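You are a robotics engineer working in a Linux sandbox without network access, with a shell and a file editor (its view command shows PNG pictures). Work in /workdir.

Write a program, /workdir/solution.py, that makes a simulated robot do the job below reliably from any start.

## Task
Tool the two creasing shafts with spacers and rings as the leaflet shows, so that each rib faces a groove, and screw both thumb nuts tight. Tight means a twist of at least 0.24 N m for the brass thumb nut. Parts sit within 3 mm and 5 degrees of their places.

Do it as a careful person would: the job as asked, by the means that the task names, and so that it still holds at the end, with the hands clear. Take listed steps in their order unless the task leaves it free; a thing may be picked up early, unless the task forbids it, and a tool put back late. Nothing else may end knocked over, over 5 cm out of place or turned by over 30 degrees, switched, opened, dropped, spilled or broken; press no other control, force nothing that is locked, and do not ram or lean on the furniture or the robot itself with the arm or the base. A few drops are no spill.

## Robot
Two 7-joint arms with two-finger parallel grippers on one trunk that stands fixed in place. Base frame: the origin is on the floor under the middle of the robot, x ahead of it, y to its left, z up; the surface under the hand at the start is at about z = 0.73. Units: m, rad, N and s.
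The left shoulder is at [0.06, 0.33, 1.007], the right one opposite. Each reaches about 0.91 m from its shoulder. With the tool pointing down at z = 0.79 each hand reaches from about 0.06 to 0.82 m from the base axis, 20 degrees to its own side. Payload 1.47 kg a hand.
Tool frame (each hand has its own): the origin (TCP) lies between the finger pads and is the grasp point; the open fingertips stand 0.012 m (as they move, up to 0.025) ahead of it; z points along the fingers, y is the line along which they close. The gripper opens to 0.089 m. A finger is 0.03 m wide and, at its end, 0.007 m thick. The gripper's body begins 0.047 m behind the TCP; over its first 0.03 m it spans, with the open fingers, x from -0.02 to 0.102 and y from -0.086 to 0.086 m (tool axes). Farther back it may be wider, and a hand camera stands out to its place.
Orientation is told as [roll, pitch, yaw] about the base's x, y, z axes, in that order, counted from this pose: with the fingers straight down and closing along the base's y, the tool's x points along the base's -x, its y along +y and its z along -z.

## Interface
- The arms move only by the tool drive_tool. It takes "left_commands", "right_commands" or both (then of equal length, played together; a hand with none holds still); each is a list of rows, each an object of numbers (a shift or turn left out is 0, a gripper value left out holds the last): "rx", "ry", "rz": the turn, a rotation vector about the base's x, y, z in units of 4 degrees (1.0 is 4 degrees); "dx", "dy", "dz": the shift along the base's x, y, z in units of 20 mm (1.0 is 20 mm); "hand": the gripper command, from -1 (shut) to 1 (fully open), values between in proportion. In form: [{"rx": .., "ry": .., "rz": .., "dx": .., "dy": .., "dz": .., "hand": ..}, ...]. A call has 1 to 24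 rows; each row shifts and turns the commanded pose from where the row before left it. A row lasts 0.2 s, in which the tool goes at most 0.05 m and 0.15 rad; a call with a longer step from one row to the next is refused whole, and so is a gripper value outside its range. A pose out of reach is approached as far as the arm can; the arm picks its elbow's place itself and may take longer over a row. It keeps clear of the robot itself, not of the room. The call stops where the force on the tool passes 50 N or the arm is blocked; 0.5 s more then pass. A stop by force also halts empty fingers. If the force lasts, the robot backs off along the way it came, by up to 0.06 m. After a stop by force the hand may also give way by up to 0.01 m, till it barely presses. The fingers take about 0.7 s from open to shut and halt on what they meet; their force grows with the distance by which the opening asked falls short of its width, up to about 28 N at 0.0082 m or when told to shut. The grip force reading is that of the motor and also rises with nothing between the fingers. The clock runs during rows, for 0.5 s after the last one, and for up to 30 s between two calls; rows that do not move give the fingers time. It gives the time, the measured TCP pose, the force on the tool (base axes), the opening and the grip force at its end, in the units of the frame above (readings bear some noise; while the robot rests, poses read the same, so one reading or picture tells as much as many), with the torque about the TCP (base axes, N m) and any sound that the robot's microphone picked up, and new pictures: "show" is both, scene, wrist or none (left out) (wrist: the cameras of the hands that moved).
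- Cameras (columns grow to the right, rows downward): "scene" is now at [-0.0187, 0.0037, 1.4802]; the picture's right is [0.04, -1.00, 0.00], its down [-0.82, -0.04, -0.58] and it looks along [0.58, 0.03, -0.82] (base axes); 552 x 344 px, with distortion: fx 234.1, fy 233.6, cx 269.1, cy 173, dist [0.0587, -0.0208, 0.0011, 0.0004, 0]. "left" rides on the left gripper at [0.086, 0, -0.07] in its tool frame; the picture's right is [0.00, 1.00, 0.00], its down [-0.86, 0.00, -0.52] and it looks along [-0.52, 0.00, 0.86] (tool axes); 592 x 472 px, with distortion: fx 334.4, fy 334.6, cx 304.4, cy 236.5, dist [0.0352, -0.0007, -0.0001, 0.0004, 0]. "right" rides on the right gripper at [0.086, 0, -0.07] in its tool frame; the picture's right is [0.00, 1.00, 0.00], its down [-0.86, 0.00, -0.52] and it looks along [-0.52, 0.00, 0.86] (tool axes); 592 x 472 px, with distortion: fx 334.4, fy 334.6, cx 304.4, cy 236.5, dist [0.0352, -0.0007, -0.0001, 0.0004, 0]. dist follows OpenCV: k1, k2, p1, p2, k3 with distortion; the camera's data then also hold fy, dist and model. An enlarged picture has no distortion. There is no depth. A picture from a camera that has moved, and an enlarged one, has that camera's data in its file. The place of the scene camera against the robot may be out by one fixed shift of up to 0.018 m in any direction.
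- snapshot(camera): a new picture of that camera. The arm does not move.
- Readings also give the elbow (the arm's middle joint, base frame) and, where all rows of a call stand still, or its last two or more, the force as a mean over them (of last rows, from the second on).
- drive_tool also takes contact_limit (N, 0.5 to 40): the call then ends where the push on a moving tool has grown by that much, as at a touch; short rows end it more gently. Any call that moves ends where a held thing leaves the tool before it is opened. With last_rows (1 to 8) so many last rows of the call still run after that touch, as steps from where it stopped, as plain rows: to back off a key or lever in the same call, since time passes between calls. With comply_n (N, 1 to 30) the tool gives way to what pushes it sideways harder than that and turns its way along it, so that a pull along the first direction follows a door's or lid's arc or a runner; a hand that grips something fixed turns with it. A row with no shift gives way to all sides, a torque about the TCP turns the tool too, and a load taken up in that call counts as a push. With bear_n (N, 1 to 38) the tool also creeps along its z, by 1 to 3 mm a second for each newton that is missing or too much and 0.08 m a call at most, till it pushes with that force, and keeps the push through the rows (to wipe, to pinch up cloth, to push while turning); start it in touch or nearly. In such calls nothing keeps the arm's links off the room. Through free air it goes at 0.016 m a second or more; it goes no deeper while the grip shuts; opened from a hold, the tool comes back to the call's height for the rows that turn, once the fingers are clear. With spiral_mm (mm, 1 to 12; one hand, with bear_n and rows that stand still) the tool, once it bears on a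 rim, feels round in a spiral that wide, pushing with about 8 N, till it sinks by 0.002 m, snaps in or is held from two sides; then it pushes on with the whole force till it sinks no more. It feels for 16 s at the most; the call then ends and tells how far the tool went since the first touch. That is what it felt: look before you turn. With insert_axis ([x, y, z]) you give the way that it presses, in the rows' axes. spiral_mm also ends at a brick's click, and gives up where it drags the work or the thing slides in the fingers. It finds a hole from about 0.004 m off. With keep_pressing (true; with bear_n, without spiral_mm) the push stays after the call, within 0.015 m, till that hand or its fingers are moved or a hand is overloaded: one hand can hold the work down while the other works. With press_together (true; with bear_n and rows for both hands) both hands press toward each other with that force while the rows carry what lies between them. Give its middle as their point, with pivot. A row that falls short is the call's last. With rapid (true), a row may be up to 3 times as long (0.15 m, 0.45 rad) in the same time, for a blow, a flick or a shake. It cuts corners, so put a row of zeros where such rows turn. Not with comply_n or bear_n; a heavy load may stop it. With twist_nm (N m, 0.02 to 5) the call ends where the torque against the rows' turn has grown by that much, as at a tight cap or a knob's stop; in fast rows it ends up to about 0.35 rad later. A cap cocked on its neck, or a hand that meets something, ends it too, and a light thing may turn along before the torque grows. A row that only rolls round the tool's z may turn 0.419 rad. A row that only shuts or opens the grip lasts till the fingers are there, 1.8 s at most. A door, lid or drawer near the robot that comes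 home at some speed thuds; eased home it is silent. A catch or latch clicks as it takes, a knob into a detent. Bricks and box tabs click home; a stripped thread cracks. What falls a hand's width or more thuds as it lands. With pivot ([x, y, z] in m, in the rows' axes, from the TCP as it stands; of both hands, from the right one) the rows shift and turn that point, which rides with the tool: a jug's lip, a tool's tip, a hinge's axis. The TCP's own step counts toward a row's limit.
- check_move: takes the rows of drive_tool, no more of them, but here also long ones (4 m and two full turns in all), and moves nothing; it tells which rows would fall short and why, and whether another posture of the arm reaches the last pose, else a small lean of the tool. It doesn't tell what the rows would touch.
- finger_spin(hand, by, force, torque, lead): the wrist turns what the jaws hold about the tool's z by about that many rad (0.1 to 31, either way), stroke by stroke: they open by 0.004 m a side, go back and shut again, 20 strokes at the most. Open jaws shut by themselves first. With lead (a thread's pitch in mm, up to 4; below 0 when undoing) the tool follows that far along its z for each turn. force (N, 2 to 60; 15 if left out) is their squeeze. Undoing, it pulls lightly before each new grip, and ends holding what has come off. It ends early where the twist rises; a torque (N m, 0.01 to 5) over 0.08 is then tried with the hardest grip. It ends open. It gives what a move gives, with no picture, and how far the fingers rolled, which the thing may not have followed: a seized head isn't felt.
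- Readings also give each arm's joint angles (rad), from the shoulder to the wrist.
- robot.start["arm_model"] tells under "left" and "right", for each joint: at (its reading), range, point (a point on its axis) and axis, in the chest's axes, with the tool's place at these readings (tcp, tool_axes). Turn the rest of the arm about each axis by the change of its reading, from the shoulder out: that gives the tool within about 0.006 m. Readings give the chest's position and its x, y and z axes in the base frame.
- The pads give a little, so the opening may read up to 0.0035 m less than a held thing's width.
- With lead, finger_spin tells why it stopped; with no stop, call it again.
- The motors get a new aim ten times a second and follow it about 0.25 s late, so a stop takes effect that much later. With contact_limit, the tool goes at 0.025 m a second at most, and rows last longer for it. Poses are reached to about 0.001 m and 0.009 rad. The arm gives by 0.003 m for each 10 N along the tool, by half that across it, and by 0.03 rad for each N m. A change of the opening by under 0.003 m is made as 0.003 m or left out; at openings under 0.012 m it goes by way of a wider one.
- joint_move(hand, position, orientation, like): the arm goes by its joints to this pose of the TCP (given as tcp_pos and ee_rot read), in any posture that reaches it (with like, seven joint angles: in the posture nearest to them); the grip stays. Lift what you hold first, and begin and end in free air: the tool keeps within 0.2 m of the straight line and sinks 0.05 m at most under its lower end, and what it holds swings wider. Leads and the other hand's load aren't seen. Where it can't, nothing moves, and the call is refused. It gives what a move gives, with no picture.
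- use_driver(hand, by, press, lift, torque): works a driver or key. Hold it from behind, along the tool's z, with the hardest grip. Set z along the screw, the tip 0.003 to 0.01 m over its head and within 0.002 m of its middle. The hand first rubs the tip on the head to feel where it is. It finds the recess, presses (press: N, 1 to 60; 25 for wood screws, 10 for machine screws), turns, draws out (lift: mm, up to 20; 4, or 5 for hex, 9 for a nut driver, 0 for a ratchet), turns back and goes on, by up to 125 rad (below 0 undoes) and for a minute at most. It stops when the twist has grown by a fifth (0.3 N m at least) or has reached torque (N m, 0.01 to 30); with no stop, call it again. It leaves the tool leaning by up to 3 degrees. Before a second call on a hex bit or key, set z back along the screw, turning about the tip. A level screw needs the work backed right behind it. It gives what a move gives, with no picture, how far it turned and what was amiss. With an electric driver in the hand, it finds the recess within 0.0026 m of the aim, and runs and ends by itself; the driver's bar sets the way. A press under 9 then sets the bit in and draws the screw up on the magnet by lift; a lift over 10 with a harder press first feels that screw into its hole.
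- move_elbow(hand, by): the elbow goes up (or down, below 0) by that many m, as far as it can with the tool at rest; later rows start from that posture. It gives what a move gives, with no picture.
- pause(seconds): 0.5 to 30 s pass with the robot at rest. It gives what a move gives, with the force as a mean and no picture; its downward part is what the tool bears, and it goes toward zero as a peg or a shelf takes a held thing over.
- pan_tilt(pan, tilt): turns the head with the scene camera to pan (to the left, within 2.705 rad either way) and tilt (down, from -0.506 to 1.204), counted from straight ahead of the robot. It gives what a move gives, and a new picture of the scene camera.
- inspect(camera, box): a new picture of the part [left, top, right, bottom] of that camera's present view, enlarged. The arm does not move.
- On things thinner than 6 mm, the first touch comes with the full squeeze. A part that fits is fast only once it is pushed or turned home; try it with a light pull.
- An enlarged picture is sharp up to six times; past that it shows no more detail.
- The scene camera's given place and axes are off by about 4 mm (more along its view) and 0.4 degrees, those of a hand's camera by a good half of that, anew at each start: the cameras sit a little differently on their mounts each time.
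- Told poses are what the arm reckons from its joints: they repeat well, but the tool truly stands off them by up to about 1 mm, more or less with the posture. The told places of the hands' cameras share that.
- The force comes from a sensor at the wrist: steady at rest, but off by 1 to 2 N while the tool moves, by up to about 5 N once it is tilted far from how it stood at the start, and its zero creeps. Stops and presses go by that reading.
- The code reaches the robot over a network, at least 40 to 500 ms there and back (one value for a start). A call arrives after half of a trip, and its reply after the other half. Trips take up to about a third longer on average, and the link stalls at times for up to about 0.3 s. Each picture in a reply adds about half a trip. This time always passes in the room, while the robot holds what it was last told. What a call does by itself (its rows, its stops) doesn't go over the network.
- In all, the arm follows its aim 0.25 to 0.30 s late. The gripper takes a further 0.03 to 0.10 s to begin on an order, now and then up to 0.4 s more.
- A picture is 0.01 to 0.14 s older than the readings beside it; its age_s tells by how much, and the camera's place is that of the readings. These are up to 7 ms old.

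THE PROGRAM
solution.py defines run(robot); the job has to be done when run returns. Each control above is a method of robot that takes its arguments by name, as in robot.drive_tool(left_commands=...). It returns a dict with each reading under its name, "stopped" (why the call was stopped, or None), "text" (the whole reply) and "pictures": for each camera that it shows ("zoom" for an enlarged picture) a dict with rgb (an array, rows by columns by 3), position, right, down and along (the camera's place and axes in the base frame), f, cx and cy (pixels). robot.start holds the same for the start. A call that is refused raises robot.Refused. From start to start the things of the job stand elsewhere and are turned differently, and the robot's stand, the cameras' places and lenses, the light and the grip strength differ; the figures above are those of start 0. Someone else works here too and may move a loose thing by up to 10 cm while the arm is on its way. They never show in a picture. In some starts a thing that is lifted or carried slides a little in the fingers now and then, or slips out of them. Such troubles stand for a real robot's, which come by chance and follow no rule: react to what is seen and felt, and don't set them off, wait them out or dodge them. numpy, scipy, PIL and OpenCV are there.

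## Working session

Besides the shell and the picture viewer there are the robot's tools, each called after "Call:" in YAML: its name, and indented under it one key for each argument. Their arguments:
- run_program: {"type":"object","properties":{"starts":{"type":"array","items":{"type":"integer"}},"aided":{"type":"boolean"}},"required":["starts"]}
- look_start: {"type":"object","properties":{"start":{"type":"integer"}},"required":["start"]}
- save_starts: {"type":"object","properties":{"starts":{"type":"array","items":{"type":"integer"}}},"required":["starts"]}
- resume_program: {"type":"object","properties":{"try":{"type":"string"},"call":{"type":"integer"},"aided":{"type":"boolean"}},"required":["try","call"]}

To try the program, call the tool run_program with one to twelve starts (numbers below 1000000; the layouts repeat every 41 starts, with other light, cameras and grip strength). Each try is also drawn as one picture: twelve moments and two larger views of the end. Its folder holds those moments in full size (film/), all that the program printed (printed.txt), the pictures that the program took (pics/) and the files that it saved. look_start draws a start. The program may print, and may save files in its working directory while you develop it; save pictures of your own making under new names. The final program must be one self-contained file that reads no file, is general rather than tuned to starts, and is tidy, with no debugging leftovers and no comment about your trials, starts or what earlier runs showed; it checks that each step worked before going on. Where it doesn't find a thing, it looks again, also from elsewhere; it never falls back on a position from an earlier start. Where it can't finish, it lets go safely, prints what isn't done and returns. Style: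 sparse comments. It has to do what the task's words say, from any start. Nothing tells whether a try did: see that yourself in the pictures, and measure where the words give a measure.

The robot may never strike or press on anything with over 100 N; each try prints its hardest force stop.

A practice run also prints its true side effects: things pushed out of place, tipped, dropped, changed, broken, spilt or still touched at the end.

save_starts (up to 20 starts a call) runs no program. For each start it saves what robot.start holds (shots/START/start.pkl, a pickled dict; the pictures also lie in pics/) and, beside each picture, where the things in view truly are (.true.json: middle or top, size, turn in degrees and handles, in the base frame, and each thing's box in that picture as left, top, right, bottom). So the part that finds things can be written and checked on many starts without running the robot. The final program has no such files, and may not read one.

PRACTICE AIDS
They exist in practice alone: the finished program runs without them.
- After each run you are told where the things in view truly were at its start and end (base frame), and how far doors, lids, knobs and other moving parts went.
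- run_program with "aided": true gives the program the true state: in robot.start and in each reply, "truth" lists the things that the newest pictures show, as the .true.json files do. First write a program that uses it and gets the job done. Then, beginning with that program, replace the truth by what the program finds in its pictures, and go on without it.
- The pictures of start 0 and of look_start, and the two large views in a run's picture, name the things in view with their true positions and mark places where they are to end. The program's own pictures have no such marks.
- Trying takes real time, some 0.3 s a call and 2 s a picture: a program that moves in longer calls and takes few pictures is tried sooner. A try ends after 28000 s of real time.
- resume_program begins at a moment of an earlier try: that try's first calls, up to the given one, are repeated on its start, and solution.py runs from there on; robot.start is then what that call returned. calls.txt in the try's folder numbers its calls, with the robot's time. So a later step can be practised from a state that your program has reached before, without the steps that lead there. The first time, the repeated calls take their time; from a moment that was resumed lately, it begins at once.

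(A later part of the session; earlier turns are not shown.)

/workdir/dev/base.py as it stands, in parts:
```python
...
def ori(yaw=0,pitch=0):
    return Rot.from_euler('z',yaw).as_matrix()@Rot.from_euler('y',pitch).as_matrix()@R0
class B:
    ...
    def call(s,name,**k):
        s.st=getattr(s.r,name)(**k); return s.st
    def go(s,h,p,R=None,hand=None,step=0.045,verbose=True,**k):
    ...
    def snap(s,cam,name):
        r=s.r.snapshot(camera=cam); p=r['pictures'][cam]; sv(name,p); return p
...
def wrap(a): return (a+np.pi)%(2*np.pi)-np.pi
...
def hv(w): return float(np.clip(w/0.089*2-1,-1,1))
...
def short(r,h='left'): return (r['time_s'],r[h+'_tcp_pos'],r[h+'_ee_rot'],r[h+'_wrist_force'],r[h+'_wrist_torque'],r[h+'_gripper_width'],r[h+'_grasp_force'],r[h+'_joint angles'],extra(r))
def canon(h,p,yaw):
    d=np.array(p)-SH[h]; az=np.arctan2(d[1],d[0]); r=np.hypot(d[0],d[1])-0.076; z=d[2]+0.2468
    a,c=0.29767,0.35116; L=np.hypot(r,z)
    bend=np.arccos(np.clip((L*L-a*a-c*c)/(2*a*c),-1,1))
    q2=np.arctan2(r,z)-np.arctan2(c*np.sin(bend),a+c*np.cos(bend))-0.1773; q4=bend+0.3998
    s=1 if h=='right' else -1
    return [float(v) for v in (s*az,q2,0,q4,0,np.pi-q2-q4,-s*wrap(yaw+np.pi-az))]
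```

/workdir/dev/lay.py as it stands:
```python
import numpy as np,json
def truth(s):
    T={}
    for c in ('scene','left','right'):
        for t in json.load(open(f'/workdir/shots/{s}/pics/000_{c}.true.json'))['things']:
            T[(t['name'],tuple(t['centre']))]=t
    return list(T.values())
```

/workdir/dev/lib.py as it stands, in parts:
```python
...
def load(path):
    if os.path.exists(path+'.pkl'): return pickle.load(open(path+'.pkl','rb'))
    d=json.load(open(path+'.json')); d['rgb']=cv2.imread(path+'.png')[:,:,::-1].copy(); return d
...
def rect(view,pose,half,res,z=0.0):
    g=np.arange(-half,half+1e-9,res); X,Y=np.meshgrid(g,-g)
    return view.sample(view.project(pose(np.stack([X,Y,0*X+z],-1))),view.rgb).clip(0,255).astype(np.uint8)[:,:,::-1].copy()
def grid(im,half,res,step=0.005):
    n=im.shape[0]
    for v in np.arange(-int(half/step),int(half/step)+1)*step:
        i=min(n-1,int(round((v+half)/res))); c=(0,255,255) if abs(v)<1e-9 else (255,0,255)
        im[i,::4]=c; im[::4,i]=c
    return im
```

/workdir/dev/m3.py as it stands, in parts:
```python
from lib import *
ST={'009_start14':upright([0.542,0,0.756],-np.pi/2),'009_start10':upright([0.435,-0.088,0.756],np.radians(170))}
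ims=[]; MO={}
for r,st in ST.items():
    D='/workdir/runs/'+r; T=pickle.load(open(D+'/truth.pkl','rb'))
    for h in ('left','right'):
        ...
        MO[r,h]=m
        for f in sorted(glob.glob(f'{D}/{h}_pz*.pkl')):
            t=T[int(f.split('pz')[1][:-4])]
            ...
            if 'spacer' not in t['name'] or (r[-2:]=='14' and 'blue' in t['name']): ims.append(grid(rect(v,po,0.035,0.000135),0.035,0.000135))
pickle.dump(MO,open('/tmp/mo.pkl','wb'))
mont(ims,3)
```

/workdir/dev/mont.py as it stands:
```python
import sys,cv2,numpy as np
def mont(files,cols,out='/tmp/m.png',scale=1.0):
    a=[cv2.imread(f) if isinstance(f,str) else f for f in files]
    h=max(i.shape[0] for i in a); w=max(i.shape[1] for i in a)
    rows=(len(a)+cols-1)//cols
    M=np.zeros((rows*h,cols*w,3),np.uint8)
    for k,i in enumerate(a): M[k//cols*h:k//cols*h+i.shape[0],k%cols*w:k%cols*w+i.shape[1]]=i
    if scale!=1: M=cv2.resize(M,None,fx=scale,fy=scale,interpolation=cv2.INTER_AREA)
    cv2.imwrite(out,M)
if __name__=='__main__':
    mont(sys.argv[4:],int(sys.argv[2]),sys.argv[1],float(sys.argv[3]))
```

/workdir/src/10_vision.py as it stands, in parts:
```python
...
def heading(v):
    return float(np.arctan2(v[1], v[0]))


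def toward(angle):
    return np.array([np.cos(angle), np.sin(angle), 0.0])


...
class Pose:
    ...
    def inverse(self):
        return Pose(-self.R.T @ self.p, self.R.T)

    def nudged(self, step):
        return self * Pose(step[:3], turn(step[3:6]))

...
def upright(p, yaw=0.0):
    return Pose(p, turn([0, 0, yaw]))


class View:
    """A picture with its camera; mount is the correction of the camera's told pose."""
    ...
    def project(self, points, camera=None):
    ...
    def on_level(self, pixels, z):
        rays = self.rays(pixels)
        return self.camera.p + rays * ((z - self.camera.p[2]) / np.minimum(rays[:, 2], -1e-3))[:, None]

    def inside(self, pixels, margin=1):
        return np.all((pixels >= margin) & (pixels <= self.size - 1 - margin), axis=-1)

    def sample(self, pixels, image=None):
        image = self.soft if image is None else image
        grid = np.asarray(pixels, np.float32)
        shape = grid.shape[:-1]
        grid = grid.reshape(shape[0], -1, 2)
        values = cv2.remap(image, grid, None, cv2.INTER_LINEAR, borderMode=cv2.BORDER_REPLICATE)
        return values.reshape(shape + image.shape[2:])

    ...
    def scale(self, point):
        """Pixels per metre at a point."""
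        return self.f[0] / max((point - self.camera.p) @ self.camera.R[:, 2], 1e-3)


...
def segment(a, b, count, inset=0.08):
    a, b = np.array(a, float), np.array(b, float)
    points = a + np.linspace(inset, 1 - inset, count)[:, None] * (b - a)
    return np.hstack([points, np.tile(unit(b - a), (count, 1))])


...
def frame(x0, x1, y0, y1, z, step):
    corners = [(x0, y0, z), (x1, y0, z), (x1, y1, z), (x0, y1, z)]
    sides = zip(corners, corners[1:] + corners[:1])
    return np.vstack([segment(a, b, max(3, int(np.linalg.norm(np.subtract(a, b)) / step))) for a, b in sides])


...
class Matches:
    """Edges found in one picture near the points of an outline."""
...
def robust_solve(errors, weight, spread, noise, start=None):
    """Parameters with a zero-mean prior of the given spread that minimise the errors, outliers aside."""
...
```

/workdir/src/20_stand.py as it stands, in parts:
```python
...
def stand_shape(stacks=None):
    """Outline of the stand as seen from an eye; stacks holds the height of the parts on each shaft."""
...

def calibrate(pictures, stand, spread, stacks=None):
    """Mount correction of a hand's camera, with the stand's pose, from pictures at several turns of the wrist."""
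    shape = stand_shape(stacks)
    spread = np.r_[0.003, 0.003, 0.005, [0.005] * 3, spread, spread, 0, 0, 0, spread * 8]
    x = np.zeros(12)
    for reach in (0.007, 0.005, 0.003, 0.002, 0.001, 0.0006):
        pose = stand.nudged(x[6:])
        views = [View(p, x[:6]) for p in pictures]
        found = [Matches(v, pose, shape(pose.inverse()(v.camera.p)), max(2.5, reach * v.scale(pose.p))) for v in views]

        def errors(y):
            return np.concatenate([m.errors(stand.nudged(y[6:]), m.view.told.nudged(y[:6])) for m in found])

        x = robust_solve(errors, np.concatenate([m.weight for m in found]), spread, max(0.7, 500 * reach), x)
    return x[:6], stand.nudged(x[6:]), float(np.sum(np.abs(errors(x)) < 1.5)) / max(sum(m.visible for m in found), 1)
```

View /tmp/m.png

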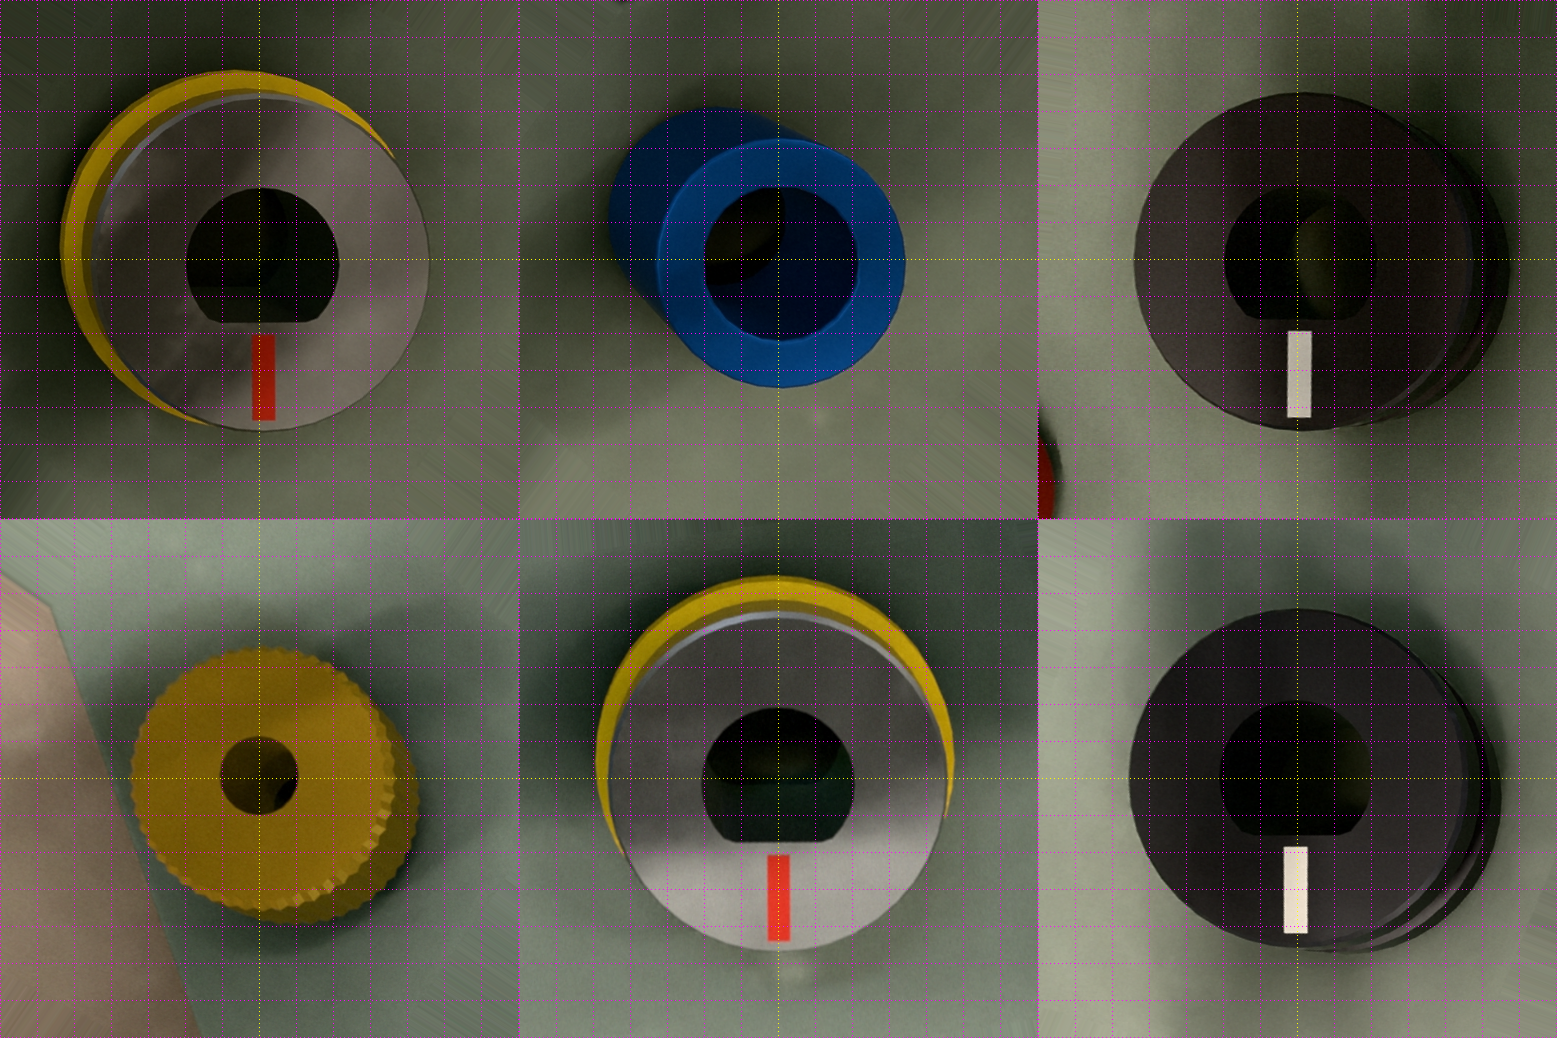

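```bash
cd /workdir; python3 - <<'E'
s=open('src/20_stand.py').read()
i=s.index('def calibrate')
s=s[:i]+'''def calibrate(pictures, stand, doubt):
    """Mount correction of a hand's camera, with the stand's pose, from pictures at several turns of the wrist."""
    shape = stand_shape()
    spread = np.r_[0.003, 0.003, 0.005, [0.005] * 3, doubt, doubt, 0, 0, 0, doubt * 8, [0.0004] * 3 * len(pictures)]
    x = np.zeros(len(spread))

    def mount(y, index):
        return y[:6] + np.r_[y[12 + 3 * index:15 + 3 * index], 0, 0, 0]

    for reach in (0.008, 0.006, 0.004, 0.002, 0.001):
        pose = stand.nudged(x[6:12])
        views = [View(p, mount(x, i)) for i, p in enumerate(pictures)]
        found = [Matches(v, pose, shape(pose.inverse()(v.camera.p)), max(2.5, reach * v.scale(pose.p))) for v in views]

        def errors(y):
            moved = stand.nudged(y[6:12])
            return np.concatenate([m.errors(moved, m.view.told.nudged(mount(y, i))) for i, m in enumerate(found)])

        x = robust_solve(errors, np.concatenate([m.weight for m in found]), spread, max(0.6, 400 * reach), x)
    support = float(np.sum(np.abs(errors(x)) < 1.0)) / max(sum(m.visible for m in found), 1)
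    return x[:6], stand.nudged(x[6:12]), support
'''
open('src/20_stand.py','w').write(s)
E
cd dev; cat > m4.py <<'E'
from lib import *
ST={'009_start14':upright([0.542,0,0.756],-np.pi/2),'009_start10':upright([0.435,-0.088,0.756],np.radians(170))}
S={}; MO={}
for r,st in ST.items():
    D='/workdir/runs/'+r; T=pickle.load(open(D+'/truth.pkl','rb'))
    for h in ('left','right'):
        pics=[load(f'{D}/{h}_v{k}') for k in range(4)]
        m,p,q=calibrate(pics,st,0.004); print(r,h,np.round(m[:3]*1e3,2),np.round(np.degrees(m[3:]),2),p.p.round(4),np.degrees(p.yaw).round(2),round(q,2))
        MO[r,h]=m
        for f in sorted(glob.glob(f'{D}/{h}_pz*.pkl')):
            t=T[int(f.split('pz')[1][:-4])]
            if t['centre'][2]==0.741: continue
            S.setdefault(t['name'],[]).append((View(load(f[:-4]),m),upright([*t['centre'][:2],0.736+t['size'][2]],np.radians(t['yaw'])),t['size'][2]))
pickle.dump(MO,open('/tmp/mo.pkl','wb'))
import matplotlib; matplotlib.use('Agg')
import matplotlib.pyplot as plt
fig,ax=plt.subplots(6,3,figsize=(16,13))
for i,(n,L) in enumerate(S.items()):
    v,po,H=L[-1]; R={'spa':0.0168,'rin':0.0228,'nut':0.0175}[n.split()[-1][:3]]; b=0.0053 if 'nut' in n else 0.0103
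    sh=lambda eye: np.vstack([arc(R,0,heading(eye)+np.pi,1.5,40),arc(b,0,np.pi/2,2.2,30)])
    po,q=fit([v],sh,po,[.003,.003,0,0,0,0],(0.002,0.001,0.0005))
    eye=po.inverse()(v.camera.p); a=heading(eye); el=np.arctan2(np.hypot(*eye[:2]),eye[2])
    rr=np.arange(0.003,0.036,0.00005)
    for j,da in enumerate((0,np.pi/2,np.pi)):
        P=np.stack([rr[:,None]*toward(a+da+e) for e in np.linspace(-.06,.06,5)])
        c=v.sample(v.project(po(P)),v.rgb).mean(0)
        for k in range(3): ax[i,j].plot(rr*1000,c[:,k],'rgb'[k])
        ax[i,j].set_title(f'{n} {da:.1f} eye {eye.round(3)}',fontsize=9); ax[i,j].set_xticks(range(4,36,2)); ax[i,j].grid()
        g=np.linalg.norm(np.gradient(cv2.GaussianBlur(c,(1,0),0,sigmaY=1.5),axis=0),axis=1)
        pk=[k for k in range(2,len(g)-2) if g[k]==g[max(0,k-6):k+7].max() and g[k]>0.9]
        print(n,round(da,1),eye.round(4) if j==0 else '',[(round(float(rr[k])*1000,2),round(float(g[k]),1)) for k in pk])
plt.tight_layout(); plt.savefig('/tmp/m.png',dpi=90)
E
python3 m4.py
```

```text
009_start14 left [-0.49 -1.39 -0.  ] [-0.15  0.04  0.05] [5.426e-01 3.000e-04 7.560e-01] -90.21 0.91
009_start14 right [ 1.58 -1.34 -2.82] [0.09 0.07 0.03] [5.413e-01 1.000e-04 7.560e-01] -89.83 0.9
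009_start10 left [ 1.    0.88 -2.3 ] [-0.31  0.18 -0.01] [ 0.435  -0.0874  0.756 ] 169.66 0.83
009_start10 right [ 0.42 -1.3  -3.1 ] [-0.27  0.08  0.04] [ 0.4352 -0.0878  0.756 ] 169.81 0.9Traceback (most recent call last):
  File "/workdir/dev/m4.py", line 15, in <module>
    import matplotlib; matplotlib.use('Agg')
    ^^^^^^^^^^^^^^^^^
ModuleNotFoundError: No module named 'matplotlib'
```

```bash
cd /workdir/dev; sed -i '/matplotlib/d;/plt\./d;/ax\[i,j\]/d' m4.py; python3 m4.py | tail -n +5
cat > m5.py <<'E'
from lib import *
for r in ('009_start14','009_start35'):
    v=View(load(f'/workdir/runs/{r}/sz2'))
    T=pickle.load(open(f'/workdir/runs/{r}/truth.pkl','rb'))
    st=[t for t in T if 'stand' in t['name']][0]
    print([t for t in T if 'leaf' in t['name']], st['centre'])
    g=v.rgb.min(2); th=0.5*(np.percentile(g,95)+np.percentile(g,40)); m=(g>th).astype(np.uint8)
    n,l,s,c=cv2.connectedComponentsWithStats(m); k=1+s[1:,4].argmax()
    hull=cv2.convexHull(np.column_stack(np.nonzero(l==k)[::-1]).astype(np.int32))
    q=cv2.approxPolyDP(hull,8,True)[:,0]; print(q.tolist())
    q=q[np.argsort(q[:,1])]; top,bot=q[:2],q[2:]; top=top[np.argsort(top[:,0])]; bot=bot[np.argsort(bot[:,0])]
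    B=v.on_level(bot,0.738); print('foot',B.round(3),np.linalg.norm(B[0]-B[1]))
    for z in (0.98,1.0,1.02):
        Tp=v.on_level(top,z); print(z,Tp.round(3).tolist(),np.linalg.norm(Tp[0]-Tp[1]).round(3),np.linalg.norm(Tp.mean(0)-B.mean(0)).round(3))
E
python3 m5.py
```

```text
red spacer 0 [-0.0237  0.0857  0.1535] [(3.4, 1.3), (5.25, 1.0), (10.55, 9.4), (16.8, 10.5), (21.9, 6.2), (22.5, 2.5), (23.85, 1.2), (24.7, 1.1), (32.95, 1.0), (35.35, 1.1)]
red spacer 1.6  [(7.25, 3.0), (10.4, 7.7), (16.9, 9.3), (20.0, 1.2), (20.65, 1.3), (21.45, 1.0)]
red spacer 3.1  [(3.45, 4.6), (5.45, 1.2), (10.4, 7.9), (16.9, 6.8), (24.75, 0.9), (26.15, 1.3), (28.35, 1.0)]
rib ring 0 [-0.0117  0.0859  0.1537] [(3.5, 1.2), (4.25, 1.0), (4.8, 0.9), (10.15, 12.5), (22.25, 19.3), (23.2, 17.5), (24.75, 11.2), (26.15, 0.9), (27.25, 11.1), (28.0, 15.4), (30.1, 1.0), (30.9, 1.3), (31.45, 1.2), (32.6, 1.2)]
rib ring 1.6  [(3.25, 1.2), (7.6, 1.0), (10.35, 11.1), (22.95, 17.6), (24.0, 10.6), (28.7, 1.1)]
rib ring 3.1  [(8.15, 22.8), (8.95, 1.1), (9.8, 8.6), (11.1, 1.4), (12.15, 1.5), (13.2, 0.9), (14.9, 0.9), (21.45, 1.6), (22.75, 10.7), (23.65, 1.3), (24.45, 1.1), (26.55, 1.2), (27.35, 1.0)]
green spacer 0 [ 0.0223 -0.0866  0.1366] [(7.3, 4.6), (10.5, 14.0), (16.8, 12.0), (29.7, 10.6), (31.25, 1.3), (32.2, 1.1)]
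green spacer 1.6  [(10.4, 9.4), (16.85, 8.2)]
green spacer 3.1  [(6.95, 0.9), (10.45, 9.8), (16.8, 19.9), (20.6, 1.0), (25.05, 0.9), (27.1, 0.9)]
blue spacer 0 [0.056  0.069  0.1456] [(10.4, 12.9), (16.35, 11.1), (16.8, 13.4), (25.35, 8.3), (26.3, 1.8)]
blue spacer 1.6  [(3.15, 1.0), (10.45, 8.2), (16.05, 1.0), (16.85, 8.5), (20.65, 1.4), (21.5, 1.8), (23.55, 1.1), (24.7, 1.8), (31.25, 0.9)]
blue spacer 3.1  [(10.4, 12.2), (10.95, 9.1), (16.85, 15.4)]
groove ring 0 [ 0.0817 -0.0343  0.1521] [(3.1, 1.0), (10.2, 8.4), (22.3, 5.2), (23.15, 5.2), (25.0, 4.9), (25.65, 4.0), (26.6, 7.9), (28.2, 16.4), (29.8, 0.9), (31.1, 0.9), (32.0, 1.3)]
groove ring 1.6  [(10.35, 5.8), (22.4, 3.9), (22.9, 10.8), (23.75, 1.0), (25.45, 0.9), (26.8, 0.9), (27.5, 1.3)]
groove ring 3.1  [(10.5, 6.1), (22.65, 21.4), (24.75, 1.2)]
brass thumb nut 0 [ 0.0717 -0.0493  0.1509] [(3.25, 3.7), (5.15, 17.6), (15.5, 0.9), (16.8, 1.4), (18.35, 7.8), (22.55, 7.1), (23.8, 2.8), (24.95, 2.0), (25.85, 1.5), (26.75, 1.1), (28.05, 1.1), (34.15, 1.0)]
brass thumb nut 1.6  [(3.2, 1.2), (3.9, 1.1), (4.3, 1.2), (4.65, 1.1), (5.35, 11.4), (10.4, 1.0), (17.85, 7.2), (19.75, 1.3), (20.15, 1.1), (20.65, 1.2), (21.5, 0.9), (22.4, 1.1), (23.75, 1.0), (24.85, 1.3), (25.65, 0.9), (26.8, 1.1), (27.7, 0.9), (35.5, 0.9)]
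brass thumb nut 3.1  [(3.75, 1.5), (4.2, 1.0), (5.4, 10.2), (17.3, 5.4), (20.8, 0.9), (22.05, 0.9), (23.3, 1.0), (24.1, 1.0), (24.9, 1.1), (26.5, 1.2), (28.2, 1.1), (30.15, 1.0), (31.3, 1.0), (32.6, 1.0), (33.95, 1.0), (35.3, 1.0)]
[] [0.542, 0.0, 0.813]
[[489, 40], [440, 306], [110, 282], [111, 21]]
foot [[ 0.726  0.208  0.738]
 [ 0.731 -0.221  0.738]] 0.42939488164169026
0.98 [[0.922, 0.22, 0.98], [0.93, -0.23, 0.98]] 0.451 0.313
1.0 [[0.885, 0.212, 1.0], [0.892, -0.221, 1.0]] 0.432 0.307
1.02 [[0.847, 0.203, 1.02], [0.854, -0.211, 1.02]] 0.414 0.307
[] [0.573, -0.06, 0.813]
[[426, 23], [406, 253], [112, 251], [100, 22]]
foot [[ 0.828  0.171  0.738]
 [ 0.825 -0.25   0.738]] 0.4210606881574331
0.98 [[1.016, 0.178, 0.98], [1.014, -0.261, 0.98]] 0.439 0.307
1.0 [[0.975, 0.171, 1.0], [0.974, -0.251, 1.0]] 0.422 0.301
1.02 [[0.934, 0.164, 1.02], [0.933, -0.241, 1.02]] 0.405 0.302
```

```bash
cd /workdir
cd dev; cat > m6.py <<'E'
from lib import *
S={}
for s in range(40):
    d=pickle.load(open(f'../shots/{s}/start.pkl','rb'))
    for c in ('left','right'):
        v=View(d['pictures'][c]); T=json.load(open(f'../shots/{s}/pics/000_{c}.true.json'))['things']
        st=[t for t in truth(s) if 'stand' in t['name']][0]
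        g=np.stack(np.meshgrid(np.arange(-.12,.1,.01),np.arange(-.3,.3,.01)),-1).reshape(-1,2)+st['centre'][:2]
        uv=v.project(np.c_[g,np.full(len(g),.736)]); uv=uv[v.inside(uv)&(uv[:,1]<290)]
        if len(uv)<200: continue
        col=v.sample(uv[:,None])[:,0]+3; ch=np.log(col)-np.log(col).mean(1,keepdims=True); mat=np.median(ch,0); L=np.median(col.mean(1))
        S.setdefault('mat',[]).append([*mat,L/100])
        for t in T:
            if 'stand' in t['name']:
                po=upright([*t['centre'][:2],0.756],np.radians(t['yaw'])); sets={'plate':po(frame(-.1,.1,-.02,.035,0,0.01)[:,:3]),'ylabel':po(segment((-.078,-.036,0),(-.046,-.036,0),9)[:,:3])}
            elif 'leaf' in t['name']: continue
            else:
                r=0.0165 if 'ring' in t['name'] else 0.0135
                sets={t['name']:arc(r,0.736+t['size'][2])[:,:3]+[*t['centre'][:2],0]}
            for n,P in sets.items():
                uv=v.project(P)
                if not v.inside(uv,5).all() or uv[:,1].max()>290: continue
                k=v.sample(uv[:,None],v.rgb)[:,0]+3; kc=np.log(k)-np.log(k).mean(1,keepdims=True)
                S.setdefault(n,[]).append([*(np.median(kc,0)-mat),np.median(k.mean(1))/L])
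for n,a in S.items():
    a=np.array(a); rg=a[:,0]-a[:,1]; bg=a[:,2]-a[:,1]
    print('%-16s'%n,len(a),'r-g',np.percentile(rg,[1,10,50,90,99]).round(2),'b-g',np.percentile(bg,[1,10,50,90,99]).round(2),'L',np.percentile(a[:,3],[1,10,50,90,99]).round(2))
E
python3 m6.py
```

```text
mat              79 r-g [-0.15 -0.12 -0.07 -0.03  0.01] b-g [-0.19 -0.15 -0.1  -0.04 -0.01] L [0.92 1.08 1.23 1.4  1.7 ]
plate            36 r-g [-1.5  -1.2  -1.   -0.64 -0.35] b-g [0.59 0.66 0.71 0.74 0.77] L [0.79 0.82 0.87 0.96 1.07]
ylabel           60 r-g [-0.59  0.09  0.23  0.26  0.28] b-g [-1.58 -1.18 -0.65 -0.37  0.52] L [0.42 1.37 1.48 1.56 1.63]
red spacer       151 r-g [0.35 1.03 1.45 1.66 1.81] b-g [-0.86 -0.68 -0.33 -0.08  0.04] L [0.48 0.55 0.74 0.96 1.09]
rib ring         97 r-g [0.06 0.08 0.09 0.1  0.11] b-g [0.05 0.06 0.07 0.08 0.11] L [0.92 1.06 1.42 2.03 2.29]
blue spacer      59 r-g [-1.94 -1.64 -1.19 -0.62 -0.36] b-g [0.41 0.61 0.71 0.77 0.84] L [0.36 0.51 0.67 0.95 1.13]
brass thumb nut  31 r-g [0.24 0.28 0.32 0.34 0.35] b-g [-1.62 -1.29 -0.97 -0.54 -0.3 ] L [0.64 0.84 1.1  1.55 1.71]
groove ring      89 r-g [0.02 0.05 0.09 0.11 0.14] b-g [0.04 0.08 0.11 0.17 0.24] L [0.25 0.31 0.47 0.73 0.83]
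green spacer     64 r-g [-1.72 -1.38 -0.98 -0.72 -0.63] b-g [-1.1  -0.82 -0.64 -0.51 -0.45] L [0.32 0.47 0.7  1.01 1.13]
```

```bash
cd /workdir; cat dev/base.py > solution.py; cat >> solution.py <<'E'
def run(robot):
    b=B(robot)
    def jm(h,p,yaw):
        r=b.call('joint_move',hand=h,position=[float(v) for v in p],orientation=[0,0,float(wrap(yaw))],like=canon(h,p,yaw)); print(short(r,h)); return yaw
    jm('left',[0.42,0.2,1.02],np.pi/2)
    jm('right',[0.42,-0.2,1.12],np.pi/2)
    b.go('right',[0.42,-0.06,1.13],ori(np.pi/2,-1.03))
    b.snap('right','h0')
    b.go('left',[0.42,0.2,1.02],ori(np.pi)); b.snap('right','h1')
    b.go('left',[0.42,0.2,1.02],ori(1.5*np.pi)); b.snap('right','h2')
    b.call('drive_tool',left_commands=[{'hand':hv(0.05)}]); b.snap('right','h3')
    b.go('right',[0.3,-0.3,1.12],ori(np.pi/2))
    jm('left',[0.55,0.5,1.02],np.pi)
    for r in (0.69,0.70,0.705,0.708,0.711,0.714):
        p=[0.06+r*np.cos(0.4),0.33+r*np.sin(0.4),0.888]
        print(r,short(b.go('left',p,ori(np.pi))))
    print(short(b.go('left',p,ori(np.pi+0.4,-0.03))))
    print(short(b.go('left',p,ori(np.pi+0.4,0.03))))
    print(short(b.call('finger_spin',hand='left',by=4,force=30,torque=0.3,lead=3)))
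E
```

```text
(no output)
```

Call:
run_program:
  starts: [16]

```text
start 16: the program ran to its end; ended at 37 s after 21 calls; force stops 0; side effects: none; picture: runs/010_start16/film.png
truly, at the start (base frame, m): creasing shaft stand middle [0.542, -0.05, 0.813], turned -90.0 degrees; red spacer middle [0.596, 0.116, 0.742], turned 107.0 degrees; rib ring middle [0.504, 0.324, 0.743], turned -69.0 degrees; green spacer middle [0.394, 0.33, 0.751], turned -163.0 degrees; rib ring middle [0.686, 0.231, 0.743], turned -154.0 degrees; blue spacer middle [0.426, 0.163, 0.746], turned -177.0 degrees; rib ring middle [0.457, 0.223, 0.743], turned 6.0 degrees; red spacer middle [0.547, 0.246, 0.742], turned -5.0 degrees; red spacer middle [0.415, -0.112, 0.742], turned -27.0 degrees; groove ring middle [0.617, -0.214, 0.743], turned -22.0 degrees; green spacer middle [0.386, -0.372, 0.751], turned 89.0 degrees; groove ring middle [0.399, -0.217, 0.743], turned -166.0 degrees; blue spacer middle [0.636, -0.406, 0.746], turned -45.0 degrees; groove ring middle [0.519, -0.259, 0.743], turned 87.0 degrees; red spacer middle [0.458, 0.017, 0.742], turned 42.0 degrees; brass thumb nut middle [0.596, 0.326, 0.744], turned -63.0 degrees
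truly, at the end (base frame, m): creasing shaft stand middle [0.542, -0.05, 0.813], turned -90.0 degrees; red spacer middle [0.596, 0.116, 0.742], turned 107.0 degrees; rib ring middle [0.504, 0.324, 0.743], turned -69.0 degrees; green spacer middle [0.394, 0.33, 0.751], turned -163.0 degrees; rib ring middle [0.686, 0.231, 0.743], turned -154.0 degrees; blue spacer middle [0.426, 0.163, 0.746], turned -177.0 degrees; rib ring middle [0.457, 0.223, 0.743], turned 6.0 degrees; red spacer middle [0.547, 0.246, 0.742], turned -5.0 degrees; red spacer middle [0.415, -0.112, 0.742], turned -27.0 degrees; groove ring middle [0.617, -0.214, 0.743], turned -22.0 degrees; green spacer middle [0.386, -0.372, 0.751], turned 89.0 degrees; groove ring middle [0.399, -0.217, 0.743], turned -166.0 degrees; blue spacer middle [0.636, -0.406, 0.746], turned -45.0 degrees; groove ring middle [0.519, -0.259, 0.743], turned 87.0 degrees; red spacer middle [0.458, 0.017, 0.742], turned 42.0 degrees; brass thumb nut middle [0.596, 0.326, 0.744], turned -63.0 degrees
1.374, -0.414], ["left joints allow a turn about the tool's z of: [2.793, -3.665]"])
go left [0.7093 0.6045 0.888 ] err [ 0.2  0.6 -0.2] [-0.4  -0.17 -0.02] None 28.3 [-0.3, -0.1, 0.0] 0.0499
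0.705 (28.3, [0.7095, 0.6051, 0.8878], [0.007, 0.003, -3.142], [-0.3, -0.1, 0.0], [0.01, -0.05, 0.01], 0.0499, 0.0, [-0.387, 1.035, -0.044, 0.695, 0.045, 1.412, -0.415], ["left joints allow a turn about the tool's z of: [2.793, -3.665]"])
go left [0.7121 0.6057 0.888 ] err [-0.8  0.1  0.2] [0.23 0.23 0.03] None 29.2 [-0.2, -0.2, 0.0] 0.0499
0.708 (29.2, [0.7113, 0.6058, 0.8882], [-0.004, -0.004, -3.141], [-0.2, -0.2, 0.0], [0.02, -0.02, 0.01], 0.0499, 0.0, [-0.382, 1.073, -0.049, 0.621, 0.038, 1.449, -0.41], ["left joints allow a turn about the tool's z of: [2.793, -3.491]"])
go left [0.7149 0.6069 0.888 ] err [ 0.1 -0.7 -0.6] [ 0.11 -0.17 -0.02] None 30.0 [-0.2, 0.0, 0.2] 0.0499
0.711 (30.0, [0.715, 0.6062, 0.8874], [-0.002, 0.003, -3.142], [-0.2, 0.0, 0.2], [0.0, -0.03, 0.01], 0.0499, 0.0, [-0.386, 1.098, -0.045, 0.581, 0.042, 1.459, -0.41], ["left joints allow a turn about the tool's z of: [2.793, -3.491]"])
go left [0.7176 0.608  0.888 ] err [-1.6  1.2  1. ] [ 0.   -0.29  0.32] None 32.3 [-0.2, -0.2, 0.2] 0.0499
0.714 (32.3, [0.716, 0.6092, 0.889], [0.0, 0.005, -3.136], [-0.2, -0.2, 0.2], [0.03, -0.03, 0.0], 0.0499, 0.0, [-0.468, 1.18, 0.293, 0.442, -0.269, 1.532, -0.339], ["left joints allow a turn about the tool's z of: [0.0, 0.0]"])
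go left [0.7176 0.608  0.888 ] err [-1.7  1.1  0.4] [  0.41  -1.98 -22.6 ] None 33.1 [-0.2, -0.3, 0.1] 0.0499
(33.1, [0.7159, 0.6091, 0.8884], [0.0, 0.005, -3.136], [-0.2, -0.3, 0.1], [0.04, -0.04, 0.0], 0.0499, 0.0, [-0.469, 1.18, 0.293, 0.443, -0.269, 1.531, -0.339], ['left hand out of reach, approached as far as the arm can: row 1 (row 1: the arm is stretched; short by 0.003 m and 0.122 rad)', "left joints allow a turn about the tool's z of: [2.793, -3.491]"])
go left [0.7176 0.608  0.888 ] err [ 0.1 -1.1  0. ] [-0.11 -0.04  0.2 ] None 34.5 [-0.2, -0.2, 0.3] 0.0499
(34.5, [0.7177, 0.6069, 0.888], [0.002, 0.03, -2.738], [-0.2, -0.2, 0.3], [0.03, -0.01, 0.0], 0.0499, 0.2, [-0.466, 1.054, 0.19, 0.674, -0.166, 1.395, 0.056], ["left joints allow a turn about the tool's z of: [3.142, -3.142]"])
(36.9, [0.7177, 0.6071, 0.8883], [0.002, 0.03, -2.747], [-0.3, -0.1, 0.0], [0.01, -0.03, 0.0], 0.0, 17.0, [-0.468, 1.054, 0.19, 0.672, -0.168, 1.395, 0.047], ['fingers rolled: 0.0', 'strokes: 0', 'stopped: the jaws are shut, and hold nothing'])
```

```bash
cd /workdir/dev; cat > m7.py <<'E'
from lib import *
D='/workdir/runs/010_start16/'
ims=[]
for n in ('h1','h2','h3'):
    v=View(load(D+n))
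    po=Pose([0.42,0.2,1.02+0.09],np.array([[1,0,0],[0,0,-1],[0,1,0.]]))
    im=rect(v,po,0.14,0.00052); im=(255*(im/255.)**0.6).astype(np.uint8)
    ims.append(grid(im,0.14,0.00052,0.02)); print(v.camera.p,v.camera.R[:,2])
mont(ims,3)
E
python3 m7.py
```

```text
[ 0.4206 -0.1638  1.0934] [-0.00479751  0.99998736  0.00150765]
[ 0.4206 -0.1637  1.0934] [-0.00489751  0.99998687  0.00150781]
[ 0.4206 -0.1637  1.0934] [-0.00479751  0.99998736  0.00150765]
```

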